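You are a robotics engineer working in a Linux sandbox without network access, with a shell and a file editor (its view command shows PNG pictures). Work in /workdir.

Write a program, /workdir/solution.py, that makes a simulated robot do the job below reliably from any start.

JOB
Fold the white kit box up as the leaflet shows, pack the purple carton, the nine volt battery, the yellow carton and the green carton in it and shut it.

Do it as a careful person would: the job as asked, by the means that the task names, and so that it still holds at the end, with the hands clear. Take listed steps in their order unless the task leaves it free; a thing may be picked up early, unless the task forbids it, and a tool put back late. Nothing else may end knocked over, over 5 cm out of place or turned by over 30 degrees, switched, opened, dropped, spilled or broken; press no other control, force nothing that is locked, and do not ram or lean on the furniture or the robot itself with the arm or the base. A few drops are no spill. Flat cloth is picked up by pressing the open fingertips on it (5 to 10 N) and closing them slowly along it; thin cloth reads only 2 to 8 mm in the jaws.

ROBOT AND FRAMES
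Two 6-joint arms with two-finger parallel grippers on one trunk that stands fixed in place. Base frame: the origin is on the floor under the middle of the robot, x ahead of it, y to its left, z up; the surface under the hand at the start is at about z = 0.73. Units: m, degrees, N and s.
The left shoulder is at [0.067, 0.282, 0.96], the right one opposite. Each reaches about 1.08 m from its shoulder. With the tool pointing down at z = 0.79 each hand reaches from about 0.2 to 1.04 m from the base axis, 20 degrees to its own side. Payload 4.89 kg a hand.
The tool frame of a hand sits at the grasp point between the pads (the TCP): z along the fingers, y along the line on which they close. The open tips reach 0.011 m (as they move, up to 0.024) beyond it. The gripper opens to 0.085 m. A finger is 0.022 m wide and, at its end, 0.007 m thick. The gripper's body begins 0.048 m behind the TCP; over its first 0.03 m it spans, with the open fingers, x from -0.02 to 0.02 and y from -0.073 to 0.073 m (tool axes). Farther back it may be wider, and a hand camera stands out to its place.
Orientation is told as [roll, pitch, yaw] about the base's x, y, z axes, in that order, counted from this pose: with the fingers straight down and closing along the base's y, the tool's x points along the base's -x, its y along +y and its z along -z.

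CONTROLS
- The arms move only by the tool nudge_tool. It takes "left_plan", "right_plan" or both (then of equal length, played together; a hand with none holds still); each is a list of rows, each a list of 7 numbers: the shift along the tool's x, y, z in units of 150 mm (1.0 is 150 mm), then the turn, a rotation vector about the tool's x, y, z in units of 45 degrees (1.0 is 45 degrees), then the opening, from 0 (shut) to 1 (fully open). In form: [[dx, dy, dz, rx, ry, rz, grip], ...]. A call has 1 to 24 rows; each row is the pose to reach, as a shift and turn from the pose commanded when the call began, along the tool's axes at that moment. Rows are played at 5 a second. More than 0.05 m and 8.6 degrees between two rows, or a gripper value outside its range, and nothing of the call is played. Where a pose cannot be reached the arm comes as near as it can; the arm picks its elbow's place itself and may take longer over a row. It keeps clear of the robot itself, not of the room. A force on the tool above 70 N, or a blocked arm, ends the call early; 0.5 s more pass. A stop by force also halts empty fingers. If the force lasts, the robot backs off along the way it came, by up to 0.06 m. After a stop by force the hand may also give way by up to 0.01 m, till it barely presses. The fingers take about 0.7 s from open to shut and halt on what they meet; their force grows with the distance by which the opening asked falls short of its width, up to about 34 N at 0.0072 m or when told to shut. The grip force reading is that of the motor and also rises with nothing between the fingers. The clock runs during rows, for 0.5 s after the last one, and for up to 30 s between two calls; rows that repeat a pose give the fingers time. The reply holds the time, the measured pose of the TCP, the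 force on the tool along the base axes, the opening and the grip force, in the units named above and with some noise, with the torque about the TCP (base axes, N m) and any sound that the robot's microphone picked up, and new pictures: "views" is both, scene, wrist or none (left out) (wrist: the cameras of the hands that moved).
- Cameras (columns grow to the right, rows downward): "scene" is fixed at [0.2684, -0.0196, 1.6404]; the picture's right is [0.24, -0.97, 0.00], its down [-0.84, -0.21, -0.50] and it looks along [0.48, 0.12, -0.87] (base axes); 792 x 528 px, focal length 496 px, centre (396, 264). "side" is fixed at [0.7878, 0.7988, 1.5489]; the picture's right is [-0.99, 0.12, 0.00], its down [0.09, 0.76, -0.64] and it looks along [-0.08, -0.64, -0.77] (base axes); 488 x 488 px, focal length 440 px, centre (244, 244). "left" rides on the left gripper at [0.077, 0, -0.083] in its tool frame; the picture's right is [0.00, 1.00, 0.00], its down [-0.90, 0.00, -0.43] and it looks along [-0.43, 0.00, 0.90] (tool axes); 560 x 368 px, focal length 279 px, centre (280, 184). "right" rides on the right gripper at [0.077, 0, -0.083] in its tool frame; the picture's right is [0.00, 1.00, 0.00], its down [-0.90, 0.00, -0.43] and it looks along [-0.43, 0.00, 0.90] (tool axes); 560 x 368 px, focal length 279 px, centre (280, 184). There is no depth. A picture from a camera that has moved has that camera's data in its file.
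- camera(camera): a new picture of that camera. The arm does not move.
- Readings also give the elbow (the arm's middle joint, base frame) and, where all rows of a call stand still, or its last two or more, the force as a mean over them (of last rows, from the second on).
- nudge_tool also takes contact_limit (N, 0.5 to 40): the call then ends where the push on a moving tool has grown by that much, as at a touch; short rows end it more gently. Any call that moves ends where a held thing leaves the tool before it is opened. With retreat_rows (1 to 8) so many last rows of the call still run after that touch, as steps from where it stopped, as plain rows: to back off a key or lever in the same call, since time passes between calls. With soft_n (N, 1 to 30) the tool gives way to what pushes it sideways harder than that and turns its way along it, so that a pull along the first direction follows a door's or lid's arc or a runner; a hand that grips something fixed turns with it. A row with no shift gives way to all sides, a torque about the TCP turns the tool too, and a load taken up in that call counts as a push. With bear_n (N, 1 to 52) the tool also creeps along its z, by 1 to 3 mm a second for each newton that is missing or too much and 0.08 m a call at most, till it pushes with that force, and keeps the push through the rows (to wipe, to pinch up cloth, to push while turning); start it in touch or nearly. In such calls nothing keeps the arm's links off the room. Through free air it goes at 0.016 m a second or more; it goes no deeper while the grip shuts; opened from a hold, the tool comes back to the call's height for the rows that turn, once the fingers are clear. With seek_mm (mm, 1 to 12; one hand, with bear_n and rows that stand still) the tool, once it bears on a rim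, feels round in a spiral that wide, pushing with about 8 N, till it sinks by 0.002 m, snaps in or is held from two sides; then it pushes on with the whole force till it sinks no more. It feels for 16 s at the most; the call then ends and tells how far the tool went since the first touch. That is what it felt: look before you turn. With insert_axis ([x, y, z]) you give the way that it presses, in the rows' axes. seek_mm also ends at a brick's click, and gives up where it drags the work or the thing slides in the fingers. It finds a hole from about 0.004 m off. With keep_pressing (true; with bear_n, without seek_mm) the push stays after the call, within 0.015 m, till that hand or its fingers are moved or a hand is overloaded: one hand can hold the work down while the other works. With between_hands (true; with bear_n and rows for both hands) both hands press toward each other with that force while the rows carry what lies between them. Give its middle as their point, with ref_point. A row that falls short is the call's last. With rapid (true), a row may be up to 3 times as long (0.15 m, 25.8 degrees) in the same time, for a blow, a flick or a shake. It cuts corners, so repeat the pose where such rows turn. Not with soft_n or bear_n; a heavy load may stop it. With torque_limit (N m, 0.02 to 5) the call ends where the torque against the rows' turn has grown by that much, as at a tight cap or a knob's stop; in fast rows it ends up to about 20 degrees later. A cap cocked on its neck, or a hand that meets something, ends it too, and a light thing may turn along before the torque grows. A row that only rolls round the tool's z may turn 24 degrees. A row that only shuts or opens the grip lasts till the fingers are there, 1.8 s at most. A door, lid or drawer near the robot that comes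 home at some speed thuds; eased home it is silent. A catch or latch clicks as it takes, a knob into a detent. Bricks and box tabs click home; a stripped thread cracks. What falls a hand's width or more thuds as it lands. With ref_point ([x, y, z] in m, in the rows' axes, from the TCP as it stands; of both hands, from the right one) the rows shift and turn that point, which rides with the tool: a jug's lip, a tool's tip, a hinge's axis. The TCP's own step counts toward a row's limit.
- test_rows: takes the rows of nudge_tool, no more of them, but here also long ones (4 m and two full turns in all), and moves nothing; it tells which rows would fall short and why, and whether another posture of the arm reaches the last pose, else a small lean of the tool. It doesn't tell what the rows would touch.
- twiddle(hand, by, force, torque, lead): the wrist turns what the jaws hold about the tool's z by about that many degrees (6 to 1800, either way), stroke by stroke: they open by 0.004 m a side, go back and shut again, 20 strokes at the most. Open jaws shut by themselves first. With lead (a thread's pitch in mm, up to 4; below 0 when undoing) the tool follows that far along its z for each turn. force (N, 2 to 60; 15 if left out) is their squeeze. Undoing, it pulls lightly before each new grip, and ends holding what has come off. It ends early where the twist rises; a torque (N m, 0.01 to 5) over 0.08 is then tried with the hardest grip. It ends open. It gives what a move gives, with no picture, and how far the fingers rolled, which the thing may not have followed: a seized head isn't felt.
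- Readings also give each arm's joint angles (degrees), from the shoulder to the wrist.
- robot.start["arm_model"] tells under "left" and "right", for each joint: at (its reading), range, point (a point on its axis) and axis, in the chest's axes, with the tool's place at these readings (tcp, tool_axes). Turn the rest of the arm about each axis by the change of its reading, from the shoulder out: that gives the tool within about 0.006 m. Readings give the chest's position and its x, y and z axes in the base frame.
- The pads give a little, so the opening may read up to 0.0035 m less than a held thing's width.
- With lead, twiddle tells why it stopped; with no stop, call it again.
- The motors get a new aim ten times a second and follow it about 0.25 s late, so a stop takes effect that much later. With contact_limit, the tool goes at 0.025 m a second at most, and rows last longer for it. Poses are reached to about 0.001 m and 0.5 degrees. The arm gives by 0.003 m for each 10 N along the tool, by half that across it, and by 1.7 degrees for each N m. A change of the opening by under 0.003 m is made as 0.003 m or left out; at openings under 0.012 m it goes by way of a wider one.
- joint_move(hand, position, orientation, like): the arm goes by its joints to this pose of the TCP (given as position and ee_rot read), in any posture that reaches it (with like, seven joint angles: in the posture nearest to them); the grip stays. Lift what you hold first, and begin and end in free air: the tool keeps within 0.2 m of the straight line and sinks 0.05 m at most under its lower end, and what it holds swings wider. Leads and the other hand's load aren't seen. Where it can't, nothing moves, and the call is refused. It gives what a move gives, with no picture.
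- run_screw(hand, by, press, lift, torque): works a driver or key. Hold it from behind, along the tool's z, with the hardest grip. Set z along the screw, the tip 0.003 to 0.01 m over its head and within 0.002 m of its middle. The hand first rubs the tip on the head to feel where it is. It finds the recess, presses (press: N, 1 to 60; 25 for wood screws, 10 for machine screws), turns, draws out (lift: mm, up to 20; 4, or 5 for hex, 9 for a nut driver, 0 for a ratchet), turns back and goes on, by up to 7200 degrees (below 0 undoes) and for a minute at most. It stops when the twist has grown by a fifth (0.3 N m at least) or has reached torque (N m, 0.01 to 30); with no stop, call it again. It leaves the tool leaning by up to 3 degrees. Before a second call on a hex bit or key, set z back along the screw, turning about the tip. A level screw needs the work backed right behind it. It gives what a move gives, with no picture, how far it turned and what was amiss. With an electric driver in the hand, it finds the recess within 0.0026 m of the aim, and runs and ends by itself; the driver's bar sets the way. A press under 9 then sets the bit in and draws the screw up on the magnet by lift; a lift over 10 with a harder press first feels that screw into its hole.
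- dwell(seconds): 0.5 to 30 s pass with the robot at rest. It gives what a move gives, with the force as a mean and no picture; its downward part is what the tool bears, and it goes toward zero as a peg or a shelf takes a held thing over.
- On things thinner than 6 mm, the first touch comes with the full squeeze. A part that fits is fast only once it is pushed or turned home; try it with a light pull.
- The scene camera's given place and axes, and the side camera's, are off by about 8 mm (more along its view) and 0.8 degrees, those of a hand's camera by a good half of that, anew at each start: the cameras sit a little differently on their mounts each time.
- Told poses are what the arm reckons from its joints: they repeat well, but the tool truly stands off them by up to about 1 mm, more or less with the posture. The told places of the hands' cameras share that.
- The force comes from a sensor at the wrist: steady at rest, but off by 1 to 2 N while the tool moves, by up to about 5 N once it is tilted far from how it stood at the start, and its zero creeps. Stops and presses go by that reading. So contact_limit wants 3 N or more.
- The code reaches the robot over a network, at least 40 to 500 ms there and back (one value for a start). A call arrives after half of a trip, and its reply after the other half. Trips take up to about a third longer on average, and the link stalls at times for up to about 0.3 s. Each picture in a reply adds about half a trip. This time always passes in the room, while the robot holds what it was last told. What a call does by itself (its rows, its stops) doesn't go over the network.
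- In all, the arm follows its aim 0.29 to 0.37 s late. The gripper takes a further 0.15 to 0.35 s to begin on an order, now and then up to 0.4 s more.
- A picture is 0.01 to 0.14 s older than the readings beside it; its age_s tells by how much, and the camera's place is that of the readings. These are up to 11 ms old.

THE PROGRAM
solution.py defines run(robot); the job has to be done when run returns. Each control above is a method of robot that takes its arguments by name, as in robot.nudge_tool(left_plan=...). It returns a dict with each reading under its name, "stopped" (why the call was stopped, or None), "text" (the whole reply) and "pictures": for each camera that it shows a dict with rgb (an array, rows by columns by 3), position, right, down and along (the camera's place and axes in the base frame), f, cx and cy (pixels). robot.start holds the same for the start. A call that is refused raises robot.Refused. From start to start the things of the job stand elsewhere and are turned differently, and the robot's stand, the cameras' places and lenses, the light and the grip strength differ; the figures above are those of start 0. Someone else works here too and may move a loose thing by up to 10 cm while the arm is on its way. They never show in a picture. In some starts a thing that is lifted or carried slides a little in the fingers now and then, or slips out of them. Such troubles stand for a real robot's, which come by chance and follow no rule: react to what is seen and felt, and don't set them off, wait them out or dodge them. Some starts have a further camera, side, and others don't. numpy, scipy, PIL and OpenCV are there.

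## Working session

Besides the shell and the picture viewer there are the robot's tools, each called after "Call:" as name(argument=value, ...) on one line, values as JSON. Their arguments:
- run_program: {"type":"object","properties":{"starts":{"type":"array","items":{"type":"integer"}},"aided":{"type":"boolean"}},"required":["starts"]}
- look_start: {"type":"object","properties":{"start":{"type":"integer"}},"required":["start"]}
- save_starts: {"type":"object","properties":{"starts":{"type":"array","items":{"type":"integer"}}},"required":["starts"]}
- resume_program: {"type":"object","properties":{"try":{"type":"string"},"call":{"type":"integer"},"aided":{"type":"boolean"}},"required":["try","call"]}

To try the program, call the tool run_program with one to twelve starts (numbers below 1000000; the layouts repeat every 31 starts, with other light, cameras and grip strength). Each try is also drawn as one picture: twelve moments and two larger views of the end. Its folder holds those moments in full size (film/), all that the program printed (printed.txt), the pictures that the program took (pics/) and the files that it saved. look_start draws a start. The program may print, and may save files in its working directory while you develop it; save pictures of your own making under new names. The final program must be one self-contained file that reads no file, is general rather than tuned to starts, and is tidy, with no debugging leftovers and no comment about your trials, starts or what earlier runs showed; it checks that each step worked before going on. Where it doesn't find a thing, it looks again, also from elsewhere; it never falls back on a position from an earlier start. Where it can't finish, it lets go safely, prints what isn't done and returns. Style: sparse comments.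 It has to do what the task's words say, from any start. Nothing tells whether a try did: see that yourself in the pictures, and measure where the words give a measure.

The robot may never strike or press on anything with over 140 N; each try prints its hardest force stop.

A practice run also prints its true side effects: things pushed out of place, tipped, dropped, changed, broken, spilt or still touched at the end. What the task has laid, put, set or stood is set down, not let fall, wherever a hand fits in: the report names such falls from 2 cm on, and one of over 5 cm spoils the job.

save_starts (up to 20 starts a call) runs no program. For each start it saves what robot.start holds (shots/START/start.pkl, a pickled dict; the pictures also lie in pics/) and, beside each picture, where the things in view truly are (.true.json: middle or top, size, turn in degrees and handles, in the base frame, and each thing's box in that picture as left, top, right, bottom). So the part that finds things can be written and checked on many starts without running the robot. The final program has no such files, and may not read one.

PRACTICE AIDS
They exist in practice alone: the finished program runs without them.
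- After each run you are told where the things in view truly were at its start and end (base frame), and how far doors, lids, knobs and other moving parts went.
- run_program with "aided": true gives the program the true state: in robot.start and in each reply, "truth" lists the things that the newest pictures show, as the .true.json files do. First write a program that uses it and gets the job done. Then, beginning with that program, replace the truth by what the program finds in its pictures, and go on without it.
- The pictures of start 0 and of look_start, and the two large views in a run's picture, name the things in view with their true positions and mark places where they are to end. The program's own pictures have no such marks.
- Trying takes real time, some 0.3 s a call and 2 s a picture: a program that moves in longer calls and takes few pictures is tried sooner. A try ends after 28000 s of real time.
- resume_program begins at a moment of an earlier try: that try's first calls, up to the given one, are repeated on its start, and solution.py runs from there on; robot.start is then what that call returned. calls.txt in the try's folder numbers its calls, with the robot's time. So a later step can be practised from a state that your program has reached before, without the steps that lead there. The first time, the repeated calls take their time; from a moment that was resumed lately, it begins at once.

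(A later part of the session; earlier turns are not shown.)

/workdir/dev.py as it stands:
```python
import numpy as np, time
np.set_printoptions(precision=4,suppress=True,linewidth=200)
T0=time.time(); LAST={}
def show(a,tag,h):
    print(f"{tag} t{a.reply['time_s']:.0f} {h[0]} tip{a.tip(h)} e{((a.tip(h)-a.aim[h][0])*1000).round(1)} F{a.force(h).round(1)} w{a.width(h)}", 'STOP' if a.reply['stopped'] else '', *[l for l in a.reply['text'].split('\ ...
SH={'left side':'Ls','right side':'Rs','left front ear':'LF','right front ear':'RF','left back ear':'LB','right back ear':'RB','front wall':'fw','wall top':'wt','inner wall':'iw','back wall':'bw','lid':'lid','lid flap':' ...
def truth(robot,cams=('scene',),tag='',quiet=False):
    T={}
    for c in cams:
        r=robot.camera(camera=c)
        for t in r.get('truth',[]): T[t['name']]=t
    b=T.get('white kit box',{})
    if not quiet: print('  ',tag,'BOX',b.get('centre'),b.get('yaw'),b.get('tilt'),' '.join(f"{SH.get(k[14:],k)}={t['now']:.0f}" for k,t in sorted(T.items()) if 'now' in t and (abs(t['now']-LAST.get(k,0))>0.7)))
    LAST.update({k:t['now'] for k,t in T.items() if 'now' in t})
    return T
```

```bash
cd /workdir && sed -n 318,595p job.py
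```

```text
        table, options = self.table, []
        for item in self.items:
            table.bare |= fill(item.corners()[:4], 0.03) & table.top
        yaw = bearing(table.along * np.sign(table.along @ self.box.y))
        for along in np.arange(table.end + 0.2, table.end + 0.7, 0.01):
            home = Frame((*((table.edge + OVERHANG) * table.inward + along * table.along)[:2], yaw))
            if table.inside(np.array([home.at(0, -0.225), home.at(0, 0.365)])).min() > 0:
                lid_home = self.lid_homes(home)[0]
                cost = (400 * max(strain(home, TRAY_STAGES), strain(lid_home, LID_STAGES))
                        + 10 * abs(home.at(0, 0.06)[1]) + 10 * np.linalg.norm(lid_home.o - home.o))
                options.append((cost, home, lid_home))

        def total(option):
            cost, *homes = option
            taken, feet = self.taken(*homes), [item.foot for item in self.items]
            for i, item in enumerate(self.items):
                if self.in_the_way(item, taken):
                    spot = self.parking(HANDS[int(feet[i][1] < 0)], feet[i], taken, feet[:i] + feet[i + 1:])
                    cost, feet[i] = (cost + 1.5, feet[i]) if spot is None else (cost + 0.4, spot)
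            return cost

        for _, home, _ in sorted(sorted(options, key=lambda option: option[0])[:26], key=total):
            tray = self.casting(home, TRAY_STAGES)
            for lid_home in self.lid_homes(home) if tray else ():
                lid = self.casting(lid_home, LID_STAGES)
                if lid:
                    self.home, self.lid_home, self.pack_home = home, lid_home, lid_home.moved(0.03, 0)
                    self.cast = {**tray, **lid}
                    return
        raise Trouble("no place at the table's edge is within reach of both arms")

    def clear_way(self):
        taken = self.taken(self.home, self.lid_home)
        blocking = [item for item in self.items if self.in_the_way(item, taken)]
        for item in blocking:
            self.park(item)
        return blocking

    def finger_room(self, item, tip, rot, width):
        """How far each finger may stand off the item before it meets a wall or another item."""
        points = tip + np.array([(x, y, 0) for x in (-PAD, 0, PAD) for y in (-width / 2 - 0.007, width / 2 + 0.007)]) @ rot.T
        room = [-cv2.pointPolygonTest(footprint(other.corners()), tuple(point[:2]), True)
                for other in self.items if other is not item for point in points]
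        if self.folded:
            from_walls = (np.abs(self.box.local(points)[:, :2]) - [HALF_X, EAR_Y]).max(axis=1)
            room += list(from_walls * (-1 if self.floor(item) > TABLE else 1) - 0.01)
        return min(room)

    def crowding(self, tip, rot, packing=False):
        """By how much the gripper or its camera comes too near the leaflet or the raised lid."""
        bulk = tip + np.array([(0.105, 0, -0.12), (0, 0.075, -0.06), (0, -0.075, -0.06)]) @ rot.T
        room = lookup(self.table.leaflet, bulk)
        if packing or "back" in self.folded:
            x, y, _ = self.pack_home.local(bulk).T
            room = np.minimum(room, np.maximum(np.abs(x) - 0.085, np.abs(y - 0.19) - 0.055))
        return max(0, 0.025 - room.min())

    def stance(self, item):
        """The best way to take the item."""
        (centre, axes), base, options = item.pose, item.corners()[:, 2].min(), []
        grips = [(across, way * unit(np.cross(axes[across], Z))) for across in range(3) for way in (1, -1)
                 if abs(axes[across, 2]) < 0.7]
        for hand, (across, ahead), lean in product(HANDS, grips, (0, 10, 20, 30)):
            if abs(bearing(ahead)) < 130:
                rot, width = tool(-ahead, -lean * ahead), item.size[across]
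                tip = np.append(centre[:2], max(base + GRIP_HEIGHT + 0.6 * PAD * np.sin(np.radians(lean)), centre[2] - 0.004))
                reach = min(reach_margin(hand, tip - gap * rot[:, 2], rot) for gap in (0, 0.1))
                margin = self.finger_room(item, tip, rot, width)
                cost = (lean / 30 + (0.8, 0, 1.2)[across] + 5 * abs(axes[across, 2]) + abs(bearing(ahead)) / 400
                        + abs(wrap(bearing(ahead) - bearing(-self.arms.aim[hand][1][:, 0]))) / 600
                        + 200 * max(0, 0.012 - reach) + 80 * self.crowding(tip, rot)
                        + 250 * max(0, 0.006 - margin) - 2 * SIDE[hand] * np.clip(centre[1] / 0.08, -1, 1))
                options.append((cost, Stance(hand, tip, rot, width, np.clip(margin - 0.002, 0.004, 0.013))))
        return min(options, key=lambda option: option[0])[1]

    def approach(self, item):
        """Brings a hand just over the item, following it if it has moved."""
        gap = 0.11
        for _ in range(9):
            hand, tip, rot, *_ = self.stance(item)
            self.rest(OTHER[hand])
            self.arms.arrive(hand, *self.way(hand, tip - gap * rot[:, 2], rot, OPEN))
            seen = self.still_there(item, self.view(hand))
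            if not seen and gap > 0.1:
                self.inspect(item)
            stance = self.stance(item)
            settled = (seen and stance.hand == hand and np.linalg.norm(stance.tip - tip) < 0.025
                       and np.abs(stance.rot - rot).max() < 0.3)
            if settled and gap < 0.1:
                return stance
            gap = 0.06 if settled else 0.11
        raise Trouble(f"no hand could be brought over the {item.name}")

    def take(self, item):
        a = self.arms
        for _ in range(5):
            hand, tip, rot, width, margin = self.approach(item)
            opening = min(OPEN, width + 2 * margin)
            ready = tip - (tip_reach(width) - tip_reach(opening)) * rot[:, 2]
            a.go(hand, (ready - 0.05 * rot[:, 2], rot, opening))
            if a.go(hand, (ready,), step=0.005, settle=1, contact_limit=5):
                self.carrier = hand
                a.grip(hand, width - 0.006)
                hold = Hold(hand, width, Pose((item.pose.centre - a.tip(hand)) @ rot * [1, 0, 1], item.pose.axes @ rot))
                if abs(a.width(hand) - width) < 0.0035 and self.carry(hold, [(a.aim[hand][0] + 0.03 * Z,)], step=0.008):
                    return hold
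            self.release(hand, opening)
        raise Trouble(f"the {item.name} could not be picked up")

    def holding(self, hold):
        return self.arms.width(hold.hand) > hold.width - 0.0035

    def carry(self, hold, way, **options):
        """False if the thing has slipped out or met something."""
        return self.arms.arrive(hold.hand, *way, laden=True, **options) and self.holding(hold)

    def release(self, hand, opening):
        a = self.arms
        a.grip(hand, opening, check=False)
        self.carrier = None
        a.arrive(hand, (a.aim[hand][0] - 0.07 * a.aim[hand][1][:, 2],), check=False)

    def lower(self, item, hold, goal, rot):
        """Carries the item to `goal`, a point of the surface it is to lie on; False if it is held up on the way down."""
        a, hand, along = self.arms, hold.hand, rot[:, 0]
        held = Pose(rot @ hold.pose.centre, hold.pose.axes @ rot.T)
        height = -item.corners(held)[:, 2].min()
        down = goal - held.centre * [1, 1, 0] + height * Z
        free = self.carry(hold, self.way(hand, down + 0.06 * Z, rot, None, height - GRIP_HEIGHT), step=0.025)
        for gap, step in (0.012, 0.005), (-0.004, 0.002):
            if free:
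                tip = a.aim[hand][0]
                x, y, _ = down - item.slide(self.view(hand), Pose(tip + held.centre, held.axes), along) * along
                free = (self.carry(hold, [(np.array([x, y, tip[2]]),)], step=0.005)
                        and a.go(hand, (np.array([x, y, down[2] + gap]),), step=step, settle=1, contact_limit=3, laden=True))
        item.pose = item.resting(*(a.tip(hand) + held.centre)[:2], bearing(held.axes[0]), goal[2])
        return a.tip(hand)[2] < down[2] + 0.014 or not self.holding(hold)

    def leave(self, item, hold):
        """Lets go and sees how the item lies."""
        self.release(hold.hand, hold.width + 0.008)
        self.arms.arrive(hold.hand, (None, None, OPEN))
        if not self.spot(item, [self.view(hold.hand)], 0.82, 0.04):
            self.inspect(item)

    def put_aside(self, item, hold):
        """Sets it on the table, turned so that it is easy to take and tipped so that it comes to lie flat."""
        hand, now = hold.hand, bearing(-self.arms.aim[hold.hand][1][:, 0])
        others = [other.foot for other in self.items if other is not item]
        goal = self.parking(hand, item.foot, self.taken(self.home, self.lid_home), others)
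        if goal is None:  # Leave it where the other hand can take it on.
            inward, y = self.table.inward, -0.08 * SIDE[hand]
            goal = np.array([(self.table.edge + 0.08 - y * inward[1]) / inward[0], y, TABLE])

        def awkward(yaw):
            rot = tool(-heading(yaw))
            grips = wrap(bearing(rot @ hold.pose.axes[1]) + np.array([90, -90]))
            later = min(self.crowding(goal, tool(-heading(grip)), True) for grip in grips if abs(grip) < 120)
            return self.crowding(goal, rot) + later + abs(yaw - now) / 20000

        ahead = heading(min(range(-120, 121, 10), key=awkward))
        rots = [tool(-ahead, -lean * ahead) for lean in (0, 10, 20, 30, 38, -10, -20, -30, -38)]
        rots = [rot for rot in rots if reach_margin(hand, goal + 0.07 * Z, rot) > 0] or rots
        self.lower(item, hold, goal, max(rots, key=lambda rot: round(abs(rot[2] @ hold.pose.axes[2]), 3)))
        self.leave(item, hold)

    def park(self, item):
        for _ in range(5):
            hold = self.take(item)
            self.put_aside(item, hold)
            if not self.in_the_way(item, self.taken(self.home, self.lid_home)):
                return self.rest(hold.hand)
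        raise Trouble(f"the {item.name} could not be put aside")


class Job(Bench):
    def hold(self, hand, stage):
        """Keeps the card pressed to the table under the open fingertips."""
        a, rot = self.arms, self.box.tool(stage.camera_side, stage.tilt)
        tip = self.box.at(*stage.spot, CARD + PAD * np.linalg.norm(rot[:2, 2]))
        a.arrive(hand, *a.route(hand, tip + 0.02 * Z, rot, stage.opening, TABLE + 0.1))
        if not a.touch(hand, -0.032 * Z, 5):
            raise Trouble("no card under the holding hand")
        self.bear(hand, 36)

    def bear(self, hand, force):
        # The arm gives more along the tool than across it; pressing this way keeps the tips from wandering.
        way = unit(-self.arms.aim[hand][1][2] * [1, 1, 2])
        self.arms.go(hand, settle=12, bear_n=force, keep_pressing=True, insert_axis=list(way))

    def fold(self, name):
        """One hand holds the card down while the other creases it."""
        a, stage = self.arms, STAGES[name]
        box = self.square()
        worker = self.cast[name]
        self.hold(OTHER[worker], stage)
        views = [self.view(worker)]
        if self.refit(views)[1] > 0.75 and fit_box(views, box, box_edges(self.folded), reaches=(4, 2))[1] < 0.4:
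            raise Trouble("the box moved before it was held")
        if name.endswith(("side", "wing")):
            x, length, top = (HALF_X, SIDE_LENGTH, 166) if name.endswith("side") else (WING_X, WING_LENGTH, 170)
            if name.startswith("far"):
                self.fold_flat(worker, box.at(x, stage.point[1], CARD / 2), -box.x, length, top, -box.x)
            else:
                self.fold_overhanging(worker, box.at(-x, stage.point[1], CARD / 2), box.x, length, top)
        elif name.endswith("ears"):
            for across in 1, -1:
                self.turn_ear(worker, across, np.sign(stage.point[1]))
        elif name == "inner crease":
            # Creased first, this fold leads the roll, so that the tabs pass over the floor.
            self.hook(worker, box.at(-0.082, INNER_Y, CARD / 2), -box.y, 75)
        elif name == "front wall":
            self.hook(worker, box.at(-0.0835, -HALF_Y, CARD / 2), -box.y, 75)
        elif name == "inner wall":
            self.roll_over(worker, stage.point[0])
            self.latch(worker)
        elif name == "flap":
            # Only creased: its spring against the front wall is what keeps the lid shut.
            self.fold_flat(worker, box.at(0, FLAP_Y, CARD / 2), -box.y, WING_LENGTH, 98, box.y)
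        else:
            self.hook(worker, box.at(-HALF_X, HALF_Y, CARD / 2), box.y, 93)
            a.go(worker, (box.at(-0.17, 0.3, 0.1),))
        self.folded.append(name)
        self.rest(worker)
        self.let_go(OTHER[worker])

    def preload(self, hand, tip, out, push, free, force):
        """Steps the finger against an edge until it bears `force`; returns where it aims and where the edge is."""
        a = self.arms
        for _ in range(7):
            a.go(hand, (tip(out),), settle=2)
            felt = (free - a.force(hand)) @ push
            if felt > force - 1.5:
                return out, (tip(0) - a.tip(hand)) @ push
            out -= np.clip((force - felt) / 3600, 0.001, 0.004 if felt > 2 else 0.003)
        raise Trouble("the card's edge was not felt")

    def prise(self, hand, hinge, push, length, rot):
        """Presses on a flat panel's edge, takes it up by friction and eases it back, so that it stays ajar."""
        a = self.arms

        def tip(out, z):
            return hinge * [1, 1, 0] - push * (out + PAD) + z * Z

        def arc(t):
            return tip(edge - length * (1 - np.cos(t)) - (edge - out) * np.cos(t), floor + length * np.sin(t) * 0.9)

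        a.arrive(hand, *a.route(hand, tip(length + 0.007, TABLE + 0.02), rot, 0.0, TABLE + 0.09))
        free = a.force(hand)
        touched = a.touch(hand, -0.026 * Z)
        floor = a.aim[hand][0][2]
        if not touched or abs(floor - TABLE) > 0.0027:
            raise Trouble("no bare table beside the card")
        out, edge = self.preload(hand, lambda out: tip(out, floor - 0.0003), length - 0.001, push, free, 22)
        a.go(hand, *[(arc(t),) for t in np.radians([4, 8, 12, 16, 20, 24, 28, 32, 32, 32, 27, 22, 17, 17])], step=0.006)
        a.go(hand, (tip(edge + 0.003, a.aim[hand][0][2] - 0.002),), (tip(edge + 0.005, floor + 0.0008),), step=0.003)
        return floor, edge, free

    def overfold(self, hand, hinge, push, length, top, camera_side, leans):
        """Takes a raised panel on to `top` degrees, so that it springs back to about upright."""
        a = self.arms

        def pose(angle):
            t, rot = np.radians(angle), tool(camera_side, -push * np.interp(angle, [90, 150], leans))
            back = (hinge + (length - 0.0115) * (Z * np.sin(t) - push * np.cos(t))
                    - CARD / 2 * (push * np.sin(t) + Z * np.cos(t)))
            return back - rot[:, 0] * np.sign(rot[:, 0] @ push) * PAD, rot

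        a.go(hand, pose(90), settle=2, step=0.006)
        loaded = a.force(hand)
        a.go(hand, *map(pose, np.linspace(90, top, int((top - 90) / 6) + 2)), settle=3, step=0.006)
        if top > 120:
            self.robot.dwell(seconds=7)
        a.go(hand, *map(pose, np.linspace(top, 75, int((top - 75) / 9) + 2)), (hinge - push * 0.055 + Z * (length + 0.01),),
             settle=3)
        if (a.force(hand) - loaded) @ push < 1.2:
            raise Trouble("the panel did not come up")
```

```bash
cd /workdir && cat drive.py; ls runs | tail -15; cat runs/059_start456/log.txt | tail -30; tail -40 runs/059_start456/calls.txt | cut -c1-260
```

```text
"""dev driver: logs truth, saves state after each step, can resume"""
import sys,pickle,time,traceback,os
import job,sight,motion
from job import *
from dev import SH
np.set_printoptions(precision=1,suppress=True,linewidth=200)
class Proxy:
    def __init__(s,r,n=0): s.r=r; s.n=n; s.T={}; s.start=r.start; s.Refused=r.Refused; s.last=r.start; s.fmax=0; s.heard=[]; s.trace=[]; s.t=0
    def __getattr__(s,k):
        f=getattr(s.r,k)
        def call(**kw):
            s.n+=1; d=f(**kw); s.last=d
            for t in d.get('truth',[]) or []: s.T[t['name']]=t
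            for h in HANDS:
                if h+'_wrist_force' in d: s.fmax=max(s.fmax,np.linalg.norm(d[h+'_wrist_force']))
            for l in d['text'].split('\n'):
                if 'short' in l: s.heard.append(f'{s.n}:{l[:160]}')
                if 'heard' in l: s.heard.append(f"{s.n}:{l[6:30]}")
                if 'stopped' in l and 'changed by as much' not in l and ('left the tool' not in l or s.job.carrier): s.heard.append(f"{s.n}:{l[:70]}")
            if 'left_position' in d and 'left_width' in d: s.trace=s.trace[-5:]+[f"    {s.n} {k[:5]} t{d['time_s']:.1f} "+' '.join(f"{h[0]}{np.round(s.job.box.local(np.array(d[h+'_position']))*1000,1) if s.job.box else ''} F{np.array(d[h+'_wrist_force'])} w{d[h+'_width']*1000:.0f}" for h in HANDS)]
            s.t=d.get('time_s',s.t)
            return d
        return call
class Dev(Job):
    LAST={}; LOG=[]
    def angles(s):
        T=s.robot.T; o=' '.join(f"{SH.get(k[14:],k)}={t['now']:.0f}" for k,t in sorted(T.items()) if 'now' in t and abs(t['now']-s.LAST.get(k,0))>1.5)
        s.LAST.update({k:t['now'] for k,t in T.items() if 'now' in t and abs(t['now']-s.LAST.get(k,0))>1.5}); return o
    def view(s,h):
        v=Job.view(s,h); s.LOG.append((s.robot.n,h,s.arms.width(h),list(s.folded),s.robot.last['pictures'][h],dict(s.robot.T),None if s.box is None else s.box.pose,None)); return v
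    def refit(s,views):
        b,ag=Job.refit(s,views); t=s.robot.T.get('white kit box')
        e=f"err{b.local(np.array(t['centre']))[:2]*1000} {wrap(b.pose[2]-90-t['yaw']):.1f}" if t else ''
        print(f"  #{s.robot.n} loc{len(views)} ag{ag:.2f} {e} off{s.home.local(b.o)[:2]*1000} {wrap(b.pose[2]-s.home.pose[2]):.1f}",s.angles())
        return b,ag
    def err(s,item):
        t=s.robot.T.get(item.name); p=item.pose
        return f"{item.name[:4]} {np.round(p.centre[:2],3).tolist()} err{(p.centre-t['centre'])*1000} {wrap(bearing(p.axes[0])-t['yaw'],180):.0f} tilt{np.degrees(np.arccos(min(1,abs(p.axes[2,2])))):.0f}/{t.get('tilt')}" if t and p else item.name[:4]
    def spot(s,item,*a,**k):
        ok=Job.spot(s,item,*a,**k); print(f"  #{s.robot.n} spot {'' if ok else 'MISS '}{s.err(item)}"); return ok
    def inspect(s,item):
        print('  INSPECT',item.name,*s.robot.heard); Job.inspect(s,item); print('  inspected',s.err(item))
    def rehearse(s,box,name,w):
        ok=Job.rehearse(s,box,name,w)
        if not ok: print('  no',box.pose[:2].round(2).tolist(),name,w,s.robot.last['text'][28:90])
        s.robot.heard.clear(); return ok
    def preload(s,*a):
        r=Job.preload(s,*a); print(f"  preload out{r[0]*1000:.1f} edge{r[1]*1000:.1f}"); return r
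    def bear(s,h,f):
        Job.bear(s,h,f)
        if f in(40,52,25): s.robot.camera(camera='scene'); print('  bear',f,s.box.local(s.arms.tip(h))*1000,s.arms.force(h),s.angles(),*s.robot.heard); s.robot.heard.clear()
    def latch(s,h):
        s.robot.camera(camera='scene'); print('  pinched',s.arms.width(h),s.angles()); Job.latch(s,h)
    def withdraw(s):
        print(*s.robot.trace,sep='\n'); print('   ',s.angles()); Job.withdraw(s)
    def hook(s,*a):
        Job.hook(s,*a); print('  hook',s.angles())
    def pull(s): print('  pull'); Job.pull(s)
    def tow(s): print('  tow'); Job.tow(s)
def run(robot,resume=None,until=99,keep=True,cls=Dev):
    first=0; p=Proxy(robot); j=cls(p); p.job=j; out=sys.stdout; sys.stdout=open('log.txt','w',buffering=1); k=0; ok=False
    if resume:
        first,p.n,state,aim=pickle.load(open(resume,'rb')); j.__dict__.update(state)
    steps=list(j.steps())
    try:
        for k in range(first,min(until,len(steps))):
            name,step=steps[k]; p.fmax=0
            ok=j.attempt(name,step)
            print(f"[{k}] {name} {'ok' if ok else 'FAILED'} call {p.n} t{p.t:.0f} F{p.fmax:.0f}",*p.heard,j.angles(),flush=True); p.heard.clear()
            if k==1: print('  home',j.home.pose.round(3).tolist(),'edge',round(j.table.edge,3),'end',round(j.table.end,3),'lid',j.lid_home.pose.round(3).tolist(),''.join(h[0] for h in j.cast.values()))
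            if not ok: break
            pickle.dump((k+1,p.n,{a:b for a,b in j.__dict__.items() if a not in('robot','arms')},j.arms.aim),open(f'state{k+1}.pkl','wb'))
    except Exception: print(traceback.format_exc()[-900:])
    if keep: pickle.dump((j.lenses,j.LOG),open('views.pkl','wb'))
    sys.stdout=out; print('ended at step',k,ok)
056_start292
057_start292
058_start0
059_start325
059_start357
059_start389
059_start421
059_start456
059_start488
059_start520
059_start552
059_start585
059_start617
059_start64
059_start649
  preload out35.0 edge39.2
[12] fold the flap ok call 301 t744 F36 flap=50
  #306 loc3 ag0.88 err[-0.5  0.7] -0.1 off[0.7 1. ] -0.1 
  #311 loc1 ag0.60 err[2.3 1.2] -0.6 off[-1.1  0.5] -0.6 
  hook bw=42
Trying to fold the back: the left hand fell short of its aim.
    312 nudge t769.3 l[-129.9  116.8   -4.9] F[ 0.5 -0.1  1.7] w0 r[ 2.4 -4.  20.4] F[-3.8 -5.7 36.4] w68
    313 nudge t774.3 l[-94.   93.6  39.4] F[-8.7 15.6 -3.8] w0 r[ 4.5 -4.8 19.8] F[ 1.8 -8.1 33.4] w69
    314 dwell t785.0 l[-94.   93.4  39.5] F[-8.  14.  -3.5] w0 r[ 4.7 -5.  19.7] F[ 2.3 -8.6 32.9] w69
    315 nudge t787.6 l[-149.3  117.6   12.6] F[1.  0.7 1.6] w0 r[ 4.8 -4.8 19.5] F[ 2.2 -9.4 34.4] w70
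    316 nudge t789.9 l[-186.6  297.1  113.2] F[ 0.4 -0.1  0.2] w0 r[ 4.8 -4.7 19.4] F[ 2.8 -8.4 34.8] w70
    317 nudge t790.9 l[-187.   296.8  114.8] F[0.9 0.  1. ] w0 r[ 4.8 -4.7 19.4] F[ 2.5 -7.1 34.8] w70
    
Trying to fold the back: the left hand fell short of its aim.
    315 nudge t787.6 l[-149.3  117.6   12.6] F[1.  0.7 1.6] w0 r[ 4.8 -4.8 19.5] F[ 2.2 -9.4 34.4] w70
    316 nudge t789.9 l[-186.6  297.1  113.2] F[ 0.4 -0.1  0.2] w0 r[ 4.8 -4.7 19.4] F[ 2.8 -8.4 34.8] w70
    317 nudge t790.9 l[-187.   296.8  114.8] F[0.9 0.  1. ] w0 r[ 4.8 -4.7 19.4] F[ 2.5 -7.1 34.8] w70
    318 nudge t792.2 l[-186.3  297.   114.2] F[1.  0.1 1. ] w0 r[  1.3 -11.   43.5] F[ 1.3  0.4 -0.3] w60
    319 nudge t795.0 l[-186.4  297.   114.3] F[0.9 0.  1.1] w0 r[  4.3 -12.3 128.8] F[ 1.5 -0.2 -0.6] w60
    320 nudge t797.7 l[-187.7  296.4  115. ] F[0.8 0.6 1.6] w85 r[ -9.5 -46.4 142.2] F[ 1.4  0.1 -0.8] w65
    
Trying to fold the back: the left hand fell short of its aim.
    316 nudge t789.9 l[-186.6  297.1  113.2] F[ 0.4 -0.1  0.2] w0 r[ 4.8 -4.7 19.4] F[ 2.8 -8.4 34.8] w70
    317 nudge t790.9 l[-187.   296.8  114.8] F[0.9 0.  1. ] w0 r[ 4.8 -4.7 19.4] F[ 2.5 -7.1 34.8] w70
    318 nudge t792.2 l[-186.3  297.   114.2] F[1.  0.1 1. ] w0 r[  1.3 -11.   43.5] F[ 1.3  0.4 -0.3] w60
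    319 nudge t795.0 l[-186.4  297.   114.3] F[0.9 0.  1.1] w0 r[  4.3 -12.3 128.8] F[ 1.5 -0.2 -0.6] w60
    320 nudge t797.7 l[-187.7  296.4  115. ] F[0.8 0.6 1.6] w85 r[ -9.5 -46.4 142.2] F[ 1.4  0.1 -0.8] w65
    321 nudge t799.5 l[-187.5  296.5  118.1] F[0.2 0.1 1.2] w85 r[-21.9 -80.4 156. ] F[ 1.7  0.3 -0.4] w85
    
[13] fold the back FAILED call 321 t800 F37 316:left hand out of reach, approached as far as the arm can: row 7 (row 7: the arm would meet the robot's body; short by 0.004 m and 0.0 degrees) 317:left hand out of reach, approached as far as the arm can: row 1 (row 1: the arm would meet the robot's body; short by 0.039 m and 0.0 degrees) 320:left hand out of reach, approached as far as the arm can: row 1 (row 1: the arm would meet the robot's body; short by 0.019 m and 0.0 degrees) 321:left hand out of reach, approached as far as the arm can: row 1 (row 1: the arm would meet the robot's body; short by 0.02 m and 0.0 degrees) 
282 702.1 s nudge_tool
283 705.4 s nudge_tool
284 705.5 s camera
285 710.0 s nudge_tool
286 713.1 s nudge_tool
287 714.6 s nudge_tool
288 716.0 s nudge_tool
289 717.5 s nudge_tool
290 721.1 s nudge_tool
291 723.6 s nudge_tool
292 725.0 s nudge_tool
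293 726.5 s nudge_tool
294 727.9 s nudge_tool
295 731.0 s nudge_tool
296 732.8 s nudge_tool
297 734.9 s nudge_tool
298 737.5 s nudge_tool
299 740.6 s nudge_tool
300 742.0 s nudge_tool
301 743.8 s nudge_tool
302 747.7 s nudge_tool
303 747.9 s camera
304 748.1 s camera
305 751.2 s nudge_tool
306 751.4 s camera
307 754.6 s nudge_tool
308 758.0 s nudge_tool
309 761.4 s nudge_tool
310 764.6 s nudge_tool
311 764.8 s camera
312 769.3 s nudge_tool
313 774.3 s nudge_tool
314 785.0 s dwell
315 787.6 s nudge_tool
316 789.9 s nudge_tool
317 790.9 s nudge_tool
318 792.2 s nudge_tool
319 795.0 s nudge_tool
320 797.7 s nudge_tool
321 799.5 s nudge_tool
```

```bash
cd /workdir && sed -n 278,318p job.py; grep -h "  home " runs/05[4589]*/log.txt | sort -k6 | awk '{print}' | sort -t' ' -k8 | cut -c1-140
```

```text
            zone |= fill(frame.place(SWEPT))
        return distance_to(zone)

    def in_the_way(self, item, taken):
        return lookup(taken, item.corners()).min() < 0.012 or lookup(taken, item.foot) < 0.03

    def parking(self, hand, near, taken, others):
        """The nearest free spot on this hand's side, or None."""
        free = ((taken > 0.055) & (self.table.inside(GRID) > 0.045) & (self.table.leaflet > 0.085)
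                & (distance_to(~self.table.bare) > 0.04) & (GRID[..., 1] * SIDE[hand] > 0.08)
                & (np.linalg.norm(GRID[..., :2] - [0.06, 0.42 * SIDE[hand]], axis=-1) < 0.895))
        for foot in others:
            free &= np.linalg.norm(GRID - foot, axis=-1) > 0.1
        spots = GRID[free]
        return spots[np.linalg.norm(spots - near, axis=1).argmin()] if len(spots) else None

    def rehearse(self, box, name, worker):
        """Asks the robot whether its arms can take the poses of this fold together."""
        stage, holder = STAGES[name], OTHER[worker]
        hold = box.at(*stage.spot), box.tool(stage.camera_side, stage.tilt), stage.opening
        work = [(box.at(*stage.point) + offset @ box.axes, box.tool(lean=stage.lean), 0.0)
                for offset in np.array([(-0.025, 0, 0.075), (-0.025, 0, -0.01), (-0.055, 0, 0), (0, 0, 0)])]
        return self.arms.can_play({worker: [waiting(box, worker)] * 2 + work, holder: [waiting(box, holder)] + [hold] * 5})

    def casting(self, box, names):
        """Which hand works in each of these folds with the box in this place, or None if one cannot be done."""
        cast = {}
        for name in names:
            cast[name] = next((hand for spare, hand in workers(box, name) if spare > 0 and self.rehearse(box, name, hand)), None)
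            if cast[name] is None:
                return None
        return cast

    def lid_homes(self, home):
        """Places along the table's edge for folding the lid, the best first."""
        homes = [home.moved(0, -shift) for shift in np.arange(0, 0.25, 0.02)]
        return sorted((box for box in homes if self.table.inside(box.at(0, -0.11)) > 0), key=lambda box: strain(box, LID_STAGES))

    def choose_home(self):
        """Picks the place at the table's edge that is within reach and needs the fewest things moved."""
        table, options = self.table, []
  home [0.673, 0.177, 45.0] edge 0.29 end 0.211 lid [0.546, 0.05, 45.0] rlrllrrrlll
  home [0.647, -0.027, 89.5] edge 0.587 end -0.331 lid [0.647, -0.027, 89.5] rlrlrrrlrll
  home [0.649, -0.063, 90.0] edge 0.588 end -0.343 lid [0.649, -0.063, 90.0] rlrlrrrlrll
  home [0.649, -0.081, 90.0] edge 0.588 end -0.391 lid [0.649, -0.081, 90.0] rlrlrrrlrll
  home [0.649, -0.061, 90.0] edge 0.588 end -0.491 lid [0.649, -0.061, 90.0] rlrlrrrlrll
  home [0.65, 0.008, 90.0] edge 0.589 end -0.292 lid [0.65, 0.008, 90.0] rlrlrrrlrll
  home [0.65, -0.062, 90.0] edge 0.589 end -0.342 lid [0.65, -0.062, 90.0] rlrlrrrlrll
  home [0.65, -0.062, 90.0] edge 0.589 end -0.392 lid [0.65, -0.062, 90.0] rlrlrrrlrll
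  home [0.65, -0.048, 90.0] edge 0.589 end -0.438 lid [0.65, -0.048, 90.0] rlrlrrrlrll
  home [0.65, -0.06, 90.0] edge 0.589 end -0.49 lid [0.65, -0.06, 90.0] rlrlrrrlrll
  home [0.65, -0.06, 90.0] edge 0.589 end -0.49 lid [0.65, -0.06, 90.0] rlrlrrrlrll
  home [0.65, -0.061, 90.0] edge 0.589 end -0.491 lid [0.65, -0.061, 90.0] rlrlrrrlrll
  home [0.651, -0.059, 90.0] edge 0.59 end -0.339 lid [0.651, -0.059, 90.0] rlrlrrrlrll
  home [0.651, -0.03, 90.0] edge 0.59 end -0.39 lid [0.651, -0.03, 90.0] rlrlrrrlrll
  home [0.651, -0.059, 90.0] edge 0.59 end -0.439 lid [0.651, -0.059, 90.0] rlrlrrrlrll
  home [0.651, -0.07, 90.0] edge 0.59 end -0.49 lid [0.651, -0.07, 90.0] rlrlrrrlrll
  home [0.697, -0.06, 90.0] edge 0.636 end -0.44 lid [0.697, -0.06, 90.0] rlrlrrrlrll
  home [0.698, -0.043, 90.0] edge 0.637 end -0.343 lid [0.698, -0.043, 90.0] rlrlrrrlrll
  home [0.698, -0.06, 90.0] edge 0.637 end -0.39 lid [0.698, -0.06, 90.0] rlrlrrrlrll
  home [0.698, -0.061, 90.0] edge 0.637 end -0.391 lid [0.698, -0.061, 90.0] rlrlrrrlrll
  home [0.698, -0.058, 90.0] edge 0.637 end -0.438 lid [0.698, -0.058, 90.0] rlrlrrrlrll
  home [0.698, -0.068, 90.0] edge 0.637 end -0.438 lid [0.698, -0.068, 90.0] rlrlrrrlrll
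  home [0.698, -0.059, 90.0] edge 0.637 end -0.439 lid [0.698, -0.059, 90.0] rlrlrrrlrll
  home [0.698, -0.06, 90.0] edge 0.637 end -0.44 lid [0.698, -0.06, 90.0] rlrlrrrlrll
  home [0.698, -0.063, 90.0] edge 0.637 end -0.443 lid [0.698, -0.063, 90.0] rlrlrrrlrll
  home [0.698, -0.06, 90.0] edge 0.637 end -0.49 lid [0.698, -0.06, 90.0] rlrlrrrlrll
  home [0.698, -0.092, 90.0] edge 0.637 end -0.542 lid [0.698, -0.092, 90.0] rlrlrrrlrll
  home [0.699, -0.063, 90.0] edge 0.638 end -0.443 lid [0.699, -0.063, 90.0] rlrlrrrlrll
  home [0.75, 0.058, -90.0] edge 0.689 end -0.342 lid [0.75, 0.138, -90.0] lrlrrllrlrr
```

```bash
cd /workdir && cat sight.py
```

```text
from collections import namedtuple
from itertools import combinations, product

import cv2
from scipy.optimize import least_squares, minimize
from motion import *

TABLE, CARD = 0.73, 0.003
HALF_X, HALF_Y = 0.0864, 0.0817
WALL, EAR_Y = 0.048, 0.0783
SIDE_LENGTH, WING_LENGTH = 0.0486, 0.040
WING_X, INNER_Y, FLAP_Y = 0.082, -0.1364, 0.2825

# One half of each panel's free outline, front to back, in the box's axes.
OUTLINE = {
    "inner crease": [(0, -0.1825), (0.031, -0.1825), (0.032, -0.1855), (0.064, -0.1855), (0.065, -0.1825), (0.081, -0.1825),
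              (0.0835, -0.14)],
    "side": [(0.09, -0.1385), (0.1228, -0.1385), (0.1328, -0.1175), (0.1328, -0.08), (0.1348, -0.079), (0.1348, 0.079),
             (0.1328, 0.08), (0.1328, 0.1135), (0.123, 0.1338), (0.09, 0.1338)],
    "wing": [(0.088, 0.1365), (0.1025, 0.146), (0.1223, 0.178), (0.1223, 0.2605), (0.086, 0.2752)],
    "flap": [(0.0775, 0.284), (0.066, 0.3226), (0, 0.3226)],
}
# The front and the sides of the latched tray, as seen from above.
RIM = [[(-0.082, -0.0828, 0.0495), (0.082, -0.0828, 0.0495)], [(0.0852, -0.08, 0.05), (0.0852, 0.075, 0.05)],
       [(-0.0852, 0.075, 0.05), (-0.0852, -0.08, 0.05)]]
FINGER = np.array([(140, 220), (202, 220), (202, 290), (165, 368), (0, 368), (0, 292), (70, 290)])


def mirrored(half):
    return np.vstack([half, np.multiply(half, [-1, 1])[::-1]])


BLANK = mirrored(np.vstack(list(OUTLINE.values())))


class Frame:
    """The box's axes: x away from the robot, y from the front wall to the lid."""

    def __init__(self, pose):
        self.pose = np.array(pose, float)
        self.o, self.y = np.array([pose[0], pose[1], TABLE]), heading(pose[2])
        self.front, self.back = HANDS[::-1] if self.y[1] > 0 else HANDS
        self.x = np.cross(self.y, Z) * SIDE[self.back]
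        self.axes = np.array([self.x, self.y, Z])

    def at(self, x, y, z=0.0):
        return self.place(np.array([x, y, z]))

    def place(self, points):
        return self.o + points @ self.axes[:np.shape(points)[-1]]

    def local(self, points):
        return (points - self.o) @ self.axes.T

    def tool(self, camera_side=(-1, 0), lean=(0, 0)):
        return tool(camera_side @ self.axes[:2], lean @ self.axes[:2])

    def moved(self, x, y):
        return Frame((*self.at(x, y)[:2], self.pose[2]))

    def way_to(self, goal):
        change = np.append(goal.pose[:2] - self.pose[:2], wrap(goal.pose[2] - self.pose[2]))
        return [Frame(self.pose + part * change) for part in np.linspace(0, 1, 8)]


class Lens:
    """What has been learnt about one wrist camera: how it sits on its mount and what white looks like."""

    def __init__(self):
        self.mount, self.white = np.zeros(6), None


class View:
    def __init__(self, picture, lens, opening=OPEN):
        self.lens, self.rgb = lens, cv2.GaussianBlur(np.asarray(picture["rgb"], np.float32), (0, 0), 0.7)
        self.told = np.array(picture["position"])
        self.axes = np.column_stack([picture[k] for k in ("right", "down", "along")])
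        self.f, self.centre = picture["f"], np.array([picture["cx"], picture["cy"]]) - 0.5
        self.clear = np.zeros(self.rgb.shape[:2], np.float32)
        self.clear[2:-6, 2:-2] = 1
        finger = FINGER + np.outer(FINGER[:, 0] > 150, [int((OPEN - opening) * 1150), 0])
        cv2.fillPoly(self.clear, [finger, finger * [-1, 1] + [self.rgb.shape[1], 0]], 0)
        if lens.white is None:
            blue = self.rgb[..., 2]
            lens.white = np.median(self.rgb[blue >= np.percentile(blue, 94)], axis=0)

    def project(self, points):
        mount = self.lens.mount
        p = ((points - self.told) @ self.axes - mount[:3]) @ Rotation.from_rotvec(mount[3:]).as_matrix()
        return self.centre + self.f * p[..., :2] / np.maximum(p[..., 2:], 1e-3)

    def ground(self, pixel, height):
        mount = self.lens.mount
        eye = self.told + self.axes @ mount[:3]
        ray = self.axes @ Rotation.from_rotvec(mount[3:]).apply(np.append((pixel - self.centre) / self.f, 1))
        return eye + ray * (height - eye[2]) / ray[2]

    def sample(self, pixels):
        """Colours as parts of white, and whether they are in sight."""
        at = pixels.astype(np.float32).reshape(len(pixels), -1, 2)
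        colour, seen = (cv2.remap(image, at, None, cv2.INTER_LINEAR) for image in (self.rgb, self.clear))
        return colour.reshape(*pixels.shape[:-1], 3) / self.lens.white, seen.reshape(pixels.shape[:-1]) > 0.99

    def colours(self, points):
        return self.sample(self.project(points))


CELL = 0.004
GRID = np.stack([*np.meshgrid(np.arange(0.3, 1.3, CELL), np.arange(-0.8, 0.8, CELL), indexing="ij"),
                 np.full((250, 400), TABLE)], axis=-1)


def cells(points):
    """Column and row in GRID."""
    return np.round((points[..., :2] - GRID[0, 0, :2]) / CELL).astype(np.int32)[..., ::-1]


def mosaic(views, measure, height=0.0):
    """The mean of a measure of colour over the views that show each cell, and how many do."""
    shots = [view.colours(GRID + height * Z) for view in views]
    count = sum(seen.astype(int) for _, seen in shots)
    return (sum(measure(colour) * seen for colour, seen in shots) / np.maximum(count, 1)).astype(np.float32), count


def cardness(colour):
    return np.clip((colour[..., 2] / np.maximum(colour[..., 0], 0.55) - 0.72) * 6, -1, 1)


def edge_points(lines, spacing=0.005):
    """Points along lines that have the card on their left, with the way out from it."""
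    points, outward = [], []
    for line in lines:
        for p, q in zip(line[:-1], line[1:]):
            count = int((np.linalg.norm(q - p) - 0.004) / spacing) + 1
            points += [(p + q) / 2 + (k - (count - 1) / 2) * spacing * unit(q - p) for k in range(count)]
            outward += [np.cross(unit(q - p), Z)] * count
    return np.array(points), np.array(outward)


def box_edges(folded=()):
    """The outline of what still lies flat and of what stands."""
    lines = [np.array(line) for line in RIM if "inner wall" in folded]
    for name, line in OUTLINE.items():
        line = np.column_stack([line, np.full(len(line), CARD)])
        for half, points in ("far", line), ("near", line[::-1] * [-1, 1, 1]):
            if name not in folded and f"{half} {name}" not in folded:
                lines.append(points)
    if "near wing" in folded and "back" not in folded:
        lines.append(np.array([(-WING_X - CARD / 2, y, CARD / 2) for y in (0.27, 0.14)]))
    return edge_points(lines)


def spot_box(views, edges, near=None):
    """A rough pose of the box, anywhere or not far from `near`, and how well it matches."""
    points, outward = edges
    high = points[:, 2] > 2 * CARD
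    floor = np.mgrid[-0.07:0.07:0.01, -0.07:0.07:0.01, 0:1].reshape(3, -1).T
    bands = [(points + step * outward, (0.3 if step < 0 else -0.5) / 3 / len(points))
             for step in (-0.012, -0.008, -0.004, 0.004, 0.008, 0.012)]
    layers = [(0.0, [(floor, 0.2 / len(floor))] + [(band[~high], weight) for band, weight in bands]),
              (WALL, [(band[high], weight) for band, weight in bands])][:1 + high.any()]
    layers = [(mosaic(views, cardness, height)[0], parts) for height, parts in layers]
    allowed = near is None or np.linalg.norm(GRID - near.o, axis=-1) < 0.16
    best, half = (-1.0, None), 92
    for yaw in np.arange(1, 360, 2) if near is None else near.pose[2] + np.arange(-40, 41, 2):
        score = 0
        for card, parts in layers:
            shape = np.zeros((2 * half + 1,) * 2, np.float32)
            for part, weight in parts:
                index = np.round(Frame((0, 0, yaw)).place(part)[:, :2] / CELL).astype(int) + half
                np.add.at(shape, tuple(index.T), weight)
            score = score + cv2.filter2D(card, -1, shape, borderType=cv2.BORDER_CONSTANT) * allowed
        i = np.unravel_index(score.argmax(), score.shape)
        if score[i] > best[0]:
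            best = score[i], (*GRID[i][:2], yaw)
    return Frame(best[1]), best[0]


def match_edges(view, points, outward, reach):
    """Where the white ends near each point: the pixels, the normals, which were found and which are in sight."""
    pixels = view.project(points)
    along = view.project(points + 0.001 * np.cross(Z, outward)) - pixels
    normal = along[:, ::-1] * [1, -1] / (np.linalg.norm(along, axis=1, keepdims=True) + 1e-9)
    normal *= np.sign(np.sum(normal * (view.project(points + 0.001 * outward) - pixels), axis=1, keepdims=True))
    steps = np.arange(-reach - 2, reach + 2.1, 0.5)
    colour, seen = view.sample(pixels[:, None] + steps[:, None] * normal[:, None])
    white = colour[..., 2] - 0.6 * colour[..., 0]  # about zero on wood, in light or shade
    drop = white[:, :-4] - white[:, 4:]
    rows, i = np.arange(len(points)), drop[:, 1:-1].argmax(axis=1) + 1
    before, peak, after = drop[rows, i - 1], drop[rows, i], drop[rows, i + 1]
    offset = steps[i + 2] + 0.25 * np.clip((before - after) / np.minimum(before - 2 * peak + after, -1e-6), -1, 1)
    inside, outside = white[rows, np.maximum(i - 2, 0)], white[rows, np.minimum(i + 6, len(steps) - 1)]
    low, high = points[:, 2] < TABLE + 0.9 * CARD, points[:, 2] > TABLE + 2 * CARD
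    facing = np.sum((view.told - points) * outward, axis=1)
    in_sight = seen.all(axis=1) & ~(low & (facing < 0.01) | high & (facing > -0.01))
    found = (in_sight & (peak > np.maximum(0.25 * inside, 0.025)) & (peak >= np.maximum(before, after))
             & ~(high & (outside > 0.45 * inside)))
    return pixels + offset[:, None] * normal, normal, found, in_sight


def fit_box(views, box, edges, lenses=(), reaches=(12, 8, 4, 2)):
    """Refines the box's pose, and the mounts of `lenses`; also gives the share of the edges in sight that agree."""
    points, outward = edges
    spread = np.tile([0.003] * 3 + [0.006] * 3, len(lenses))
    state = np.concatenate([box.pose] + [lens.mount for lens in lenses])

    def apply(state):
        for lens, mount in zip(lenses, state[3:].reshape(-1, 6)):
            lens.mount = mount
        return Frame(state[:3])

    def misses(state):
        placed = apply(state).place(points)
        return np.concatenate([np.sum((view.project(placed) - pixels) * normal, axis=1)[found]
                               for view, (pixels, normal, found, _) in zip(views, matches)])

    for reach in reaches:
        frame = apply(state)
        matches = [match_edges(view, frame.place(points), outward @ frame.axes, reach) for view in views]
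        state = least_squares(lambda s: np.concatenate([misses(s), 0.3 * (s[:3] - box.pose) / [0.01, 0.01, 3], s[3:] / spread]),
                              state, loss="soft_l1", f_scale=reach / 6, x_scale=np.append([0.002, 0.002, 0.5], spread)).x
    agreeing = np.vstack([outward[match[2]] for match in matches])[np.abs(misses(state)) < 1]
    both_ways = min(1.0, np.sum(agreeing[:, :2] ** 2, axis=0).min() / 12)
    return apply(state), both_ways * len(agreeing) / max(sum(match[3].sum() for match in matches), 40)


def is_shut(views, box):
    """Whether the outline in these views is rather that of a lid that lies down than of one that stands ajar."""

    def agreement(slope):
        side = np.array([(0.0833, HALF_Y - d * np.cos(slope), 0.051 + d * np.sin(slope)) for d in (0.14, 0.005)])
        front = np.array(RIM[0])
        return fit_box(views, box, edge_points([front, side, front * [-1, -1, 1], side[::-1] * [-1, 1, 1]]))[1]

    return max(map(agreement, np.radians([-4, -1]))) > max(0.5, *map(agreement, np.radians([4, 9, 15, 25])))


def fill(points, grow=0.0):
    """The cells inside a polygon, grown by so many metres."""
    mask = cv2.fillPoly(np.zeros(GRID.shape[:2], np.uint8), [cells(points)], 1)
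    return distance_to(mask) <= grow


def distance_to(mask):
    return cv2.distanceTransform(np.uint8(mask == 0), cv2.DIST_L2, 5) * CELL


def chroma(colour):
    logs = np.log(colour + 0.02)
    return logs[..., ::2] - logs[..., 1:2]


def balance(views, box):
    """Takes each camera's white from the blank."""
    points = GRID[fill(box.place(0.8 * BLANK))]
    for lens in {view.lens for view in views}:
        shots = [view.colours(points) for view in views if view.lens is lens]
        lens.white = lens.white * np.percentile(np.vstack([colour[seen] for colour, seen in shots]), 60, axis=0)


class Table:
    """The table's near edge, its right end, the bare wood and the leaflet."""

    def __init__(self, views, box):
        blank = fill(box.place(BLANK), 0.008)
        shots = [view.colours(GRID[fill(box.place(BLANK), 0.05) & ~blank]) for view in views]
        around = np.vstack([colour[seen] for colour, seen in shots])
        self.wood = np.median(around[(around[:, 0] > 1.3 * around[:, 2]) & (around[:, 0] > 0.4)], axis=0)
        share, count = mosaic(views, self.woodness)
        signs, middle = np.where((count > 0) & ~blank, 2 * share - 1, 0), box.at(0, 0.07)
        self.inward, self.edge = self._border(signs, middle, np.arange(-60, 60, 0.5), 0.34)
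        self.along, self.end = self._border(signs, middle, [bearing(self.inward) + 90], 0.7)
        self.top = self.inside(GRID) > 0
        self.bare = self.top & ((share > 0.3) | blank)
        grey, _ = mosaic(views, lambda colour: np.linalg.norm(chroma(colour), axis=-1) < 0.2)
        paper = cv2.morphologyEx(np.uint8(self.top & ~self.bare & (grey > 0.4)), cv2.MORPH_OPEN, np.ones((17, 17)))
        for _ in range(8):
            paper = cv2.dilate(paper, np.ones((3, 3))) & ~self.bare
        self.leaflet = distance_to(paper)

    def inside(self, points):
        return np.minimum(points @ self.inward - self.edge, points @ self.along - self.end)

    def woodness(self, colour):
        tint = np.linalg.norm(chroma(colour) - chroma(self.wood), axis=-1)
        return np.clip((0.27 - tint) / 0.1, 0, 1) * np.clip((colour[..., 0] / self.wood[0] - 0.45) / 0.2, 0, 1)

    @staticmethod
    def _border(signs, middle, angles, farthest):
        """The straight line behind which the wood begins: its inward normal and its offset."""
        points, values, best = GRID[signs != 0] - middle, signs[signs != 0], (-np.inf,)
        for angle in angles:
            profile, bins = np.histogram(points @ heading(angle), np.arange(-farthest, 0, 0.002), weights=values)
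            score = np.convolve(profile, np.repeat([1, -1], 12), "valid")
            best = max(best, (score.max(), angle, bins[score.argmax() + 12]))
        return heading(best[1]), middle @ heading(best[1]) + best[2]


def lookup(chart, points):
    column, row = np.moveaxis(np.clip(cells(points), 0, np.array(chart.shape[::-1]) - 1), -1, 0)
    return chart[row, column]


CORNERS = np.array([(x, y, z) for z in (-0.5, 0.5) for x, y in ((0.5, 0.5), (-0.5, 0.5), (-0.5, -0.5), (0.5, -0.5))])
COMPASS = np.array([heading(angle)[:2] for angle in range(0, 360, 15)])
Pose = namedtuple("Pose", "centre axes")  # the axes are rows: along the length, the width and the thickness


class Item:
    def __init__(self, name, size, hues, saturations):
        self.name, self.size, self.hues, self.saturations = name, np.array(size), hues, saturations
        self.pose = None

    @property
    def foot(self):
        return np.append(self.pose.centre[:2], TABLE)

    @property
    def flat(self):
        return self.pose.axes[2, 2] > 0.999

    def corners(self, pose=None):
        centre, axes = pose or self.pose
        return centre + (CORNERS * self.size) @ axes

    def resting(self, x, y, yaw, base=TABLE, upright=2):
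        """The pose on a level surface, with this one of its axes upright."""
        axes = np.insert([heading(yaw), heading(yaw + 90)], upright, Z, axis=0)
        return Pose(np.array([x, y, base + self.size[upright] / 2]), axes)

    def patches(self, view):
        """Outlines of what has the item's colour: without and with its shaded sides, and joined across glare."""
        hsv = cv2.cvtColor(np.float32(view.rgb / view.lens.white), cv2.COLOR_RGB2HSV)
        shaded = cv2.inRange(hsv, (0, 0, 0), (360, 1, 0.27)) & np.uint8(255 * view.clear)
        scale = view.f / (view.told[2] - TABLE)
        for saturation in self.saturations:
            mask = cv2.inRange(hsv, (self.hues[0], saturation, 0.08), (self.hues[1], 1, 9))
            mask = cv2.morphologyEx(cv2.medianBlur(mask, 3), cv2.MORPH_CLOSE, np.ones((5, 5)))
            grown = mask.copy()
            for _ in range(int(0.011 * scale)):
                grown |= cv2.dilate(grown, np.ones((3, 3))) & shaded
            for image in [mask] + [grown] * int(grown.sum() > 1.02 * mask.sum()):
                parts = [part[:, 0] for part in cv2.findContours(image, cv2.RETR_EXTERNAL, cv2.CHAIN_APPROX_SIMPLE)[0]
                         if cv2.contourArea(part) > 80]
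                pairs = [pair for pair in map(np.vstack, combinations(parts, 2)) if np.ptp(pair, axis=0).max() < 0.1 * scale]
                yield from (np.float32(cv2.convexHull(part)[:, 0]) for part in parts + pairs)

    def overlap(self, view, patch, pose):
        shape = cv2.convexHull(np.float32(view.project(self.corners(pose))))
        common = cv2.intersectConvexConvex(shape, patch)[0]
        return common / (cv2.contourArea(patch) + cv2.contourArea(shape) - common)

    def sightings(self, view, whole, base=TABLE, upright=2):
        """Resting poses at which the item would fill a patch of its colour, with how well it does."""
        for patch in self.patches(view):
            if whole and not view.sample(patch + 2 * np.sign(patch - patch.mean(axis=0)))[1].all():
                continue

            def miss(place):
                return -self.overlap(view, patch, self.resting(*place, base, upright))

            middle = view.ground((patch.min(axis=0) + patch.max(axis=0)) / 2, base + self.size[upright] / 2)
            best = min((np.append(middle[:2], yaw) for yaw in range(0, 180, 10)), key=miss)
            for guess in (best, best + [0, 0, 90]) if miss(best) < -0.4 else ():
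                simplex = guess + np.vstack([np.zeros(3), np.diag([0.003, 0.003, 6])])
                fit = minimize(miss, guess, method="Nelder-Mead", options={"initial_simplex": simplex, "maxfev": 90})
                yield -fit.fun, self.resting(*fit.x, base, upright)

    def matches(self, shots, pose):
        """For each view and its patches: how well the pose covers the best one, and that patch."""
        return [max(((self.overlap(view, patch, pose), patch) for patch in patches), key=lambda pair: pair[0], default=(0, None))
                for view, patches in shots]

    def refine(self, shots, guess, tilt=None):
        """Fits the pose's outline to the patches; it stays level unless a tilt is given to start from."""
        free = np.array([1, 1, 0, 0, 0, 1]) if tilt is None else np.ones(6)

        def posed(change):
            return Pose(guess.centre + (free * change)[:3], Rotation.from_rotvec((free * change)[3:]).apply(guess.axes))

        def misses(change):
            corners = self.corners(posed(change))
            return np.concatenate([(view.project(corners) @ COMPASS.T).max(axis=0) - (patch @ COMPASS.T).max(axis=0)
                                   for (view, _), (match, patch) in zip(shots, chosen) if match > 0]
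                                  + [[1000 * min(0, corners[:, 2].min() - TABLE)]])

        change = np.append(np.zeros(3), np.zeros(3) if tilt is None else tilt)
        for _ in range(2):
            chosen = self.matches(shots, posed(change))
            change = least_squares(misses, change, loss="soft_l1", x_scale=[0.002] * 3 + [0.1] * 3, max_nfev=12).x
        return np.mean([match for match, _ in self.matches(shots, posed(change))]) + 0.06 * (tilt is None), posed(change)

    def lie(self, views, floor):
        """The pose, however tumbled, that best explains several views from close by, and how well it does."""
        shots, fits = [(view, list(self.patches(view))) for view in views], [(0, None)]
        for upright in range(3):
            hits = [hit for view in views for hit in self.sightings(view, False, floor, upright)
                    if np.linalg.norm(hit[1].centre - self.pose.centre) < 0.08]
            for _, guess in sorted(hits, key=lambda hit: -hit[0])[:3]:
                tilts = 0.45 * np.delete(guess.axes, upright, axis=0)
                fits += [self.refine(shots, guess, tilt) for tilt in (None, np.zeros(3), *tilts, *-tilts)]
        return max(fits, key=lambda fit: fit[0])

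    def slide(self, view, pose, along):
        """How far from `pose` the held item sits between the pads."""
        fits = [(self.overlap(view, patch, Pose(pose.centre + by * along, pose.axes)), by)
                for patch in self.patches(view) for by in np.arange(-0.025, 0.0251, 0.001)]
        return max(fits + [(0.65, 0.0)])[1]


def make_items():
    return [Item("purple carton", (0.060, 0.053, 0.017), (225, 280), (0.18, 0.09)),
            Item("nine volt battery", (0.049, 0.026, 0.018), (175, 210), (0.25, 0.11)),
            Item("yellow carton", (0.062, 0.036, 0.020), (37, 58), (0.45, 0.17)),
            Item("green carton", (0.066, 0.044, 0.018), (120, 165), (0.2, 0.09))]
```

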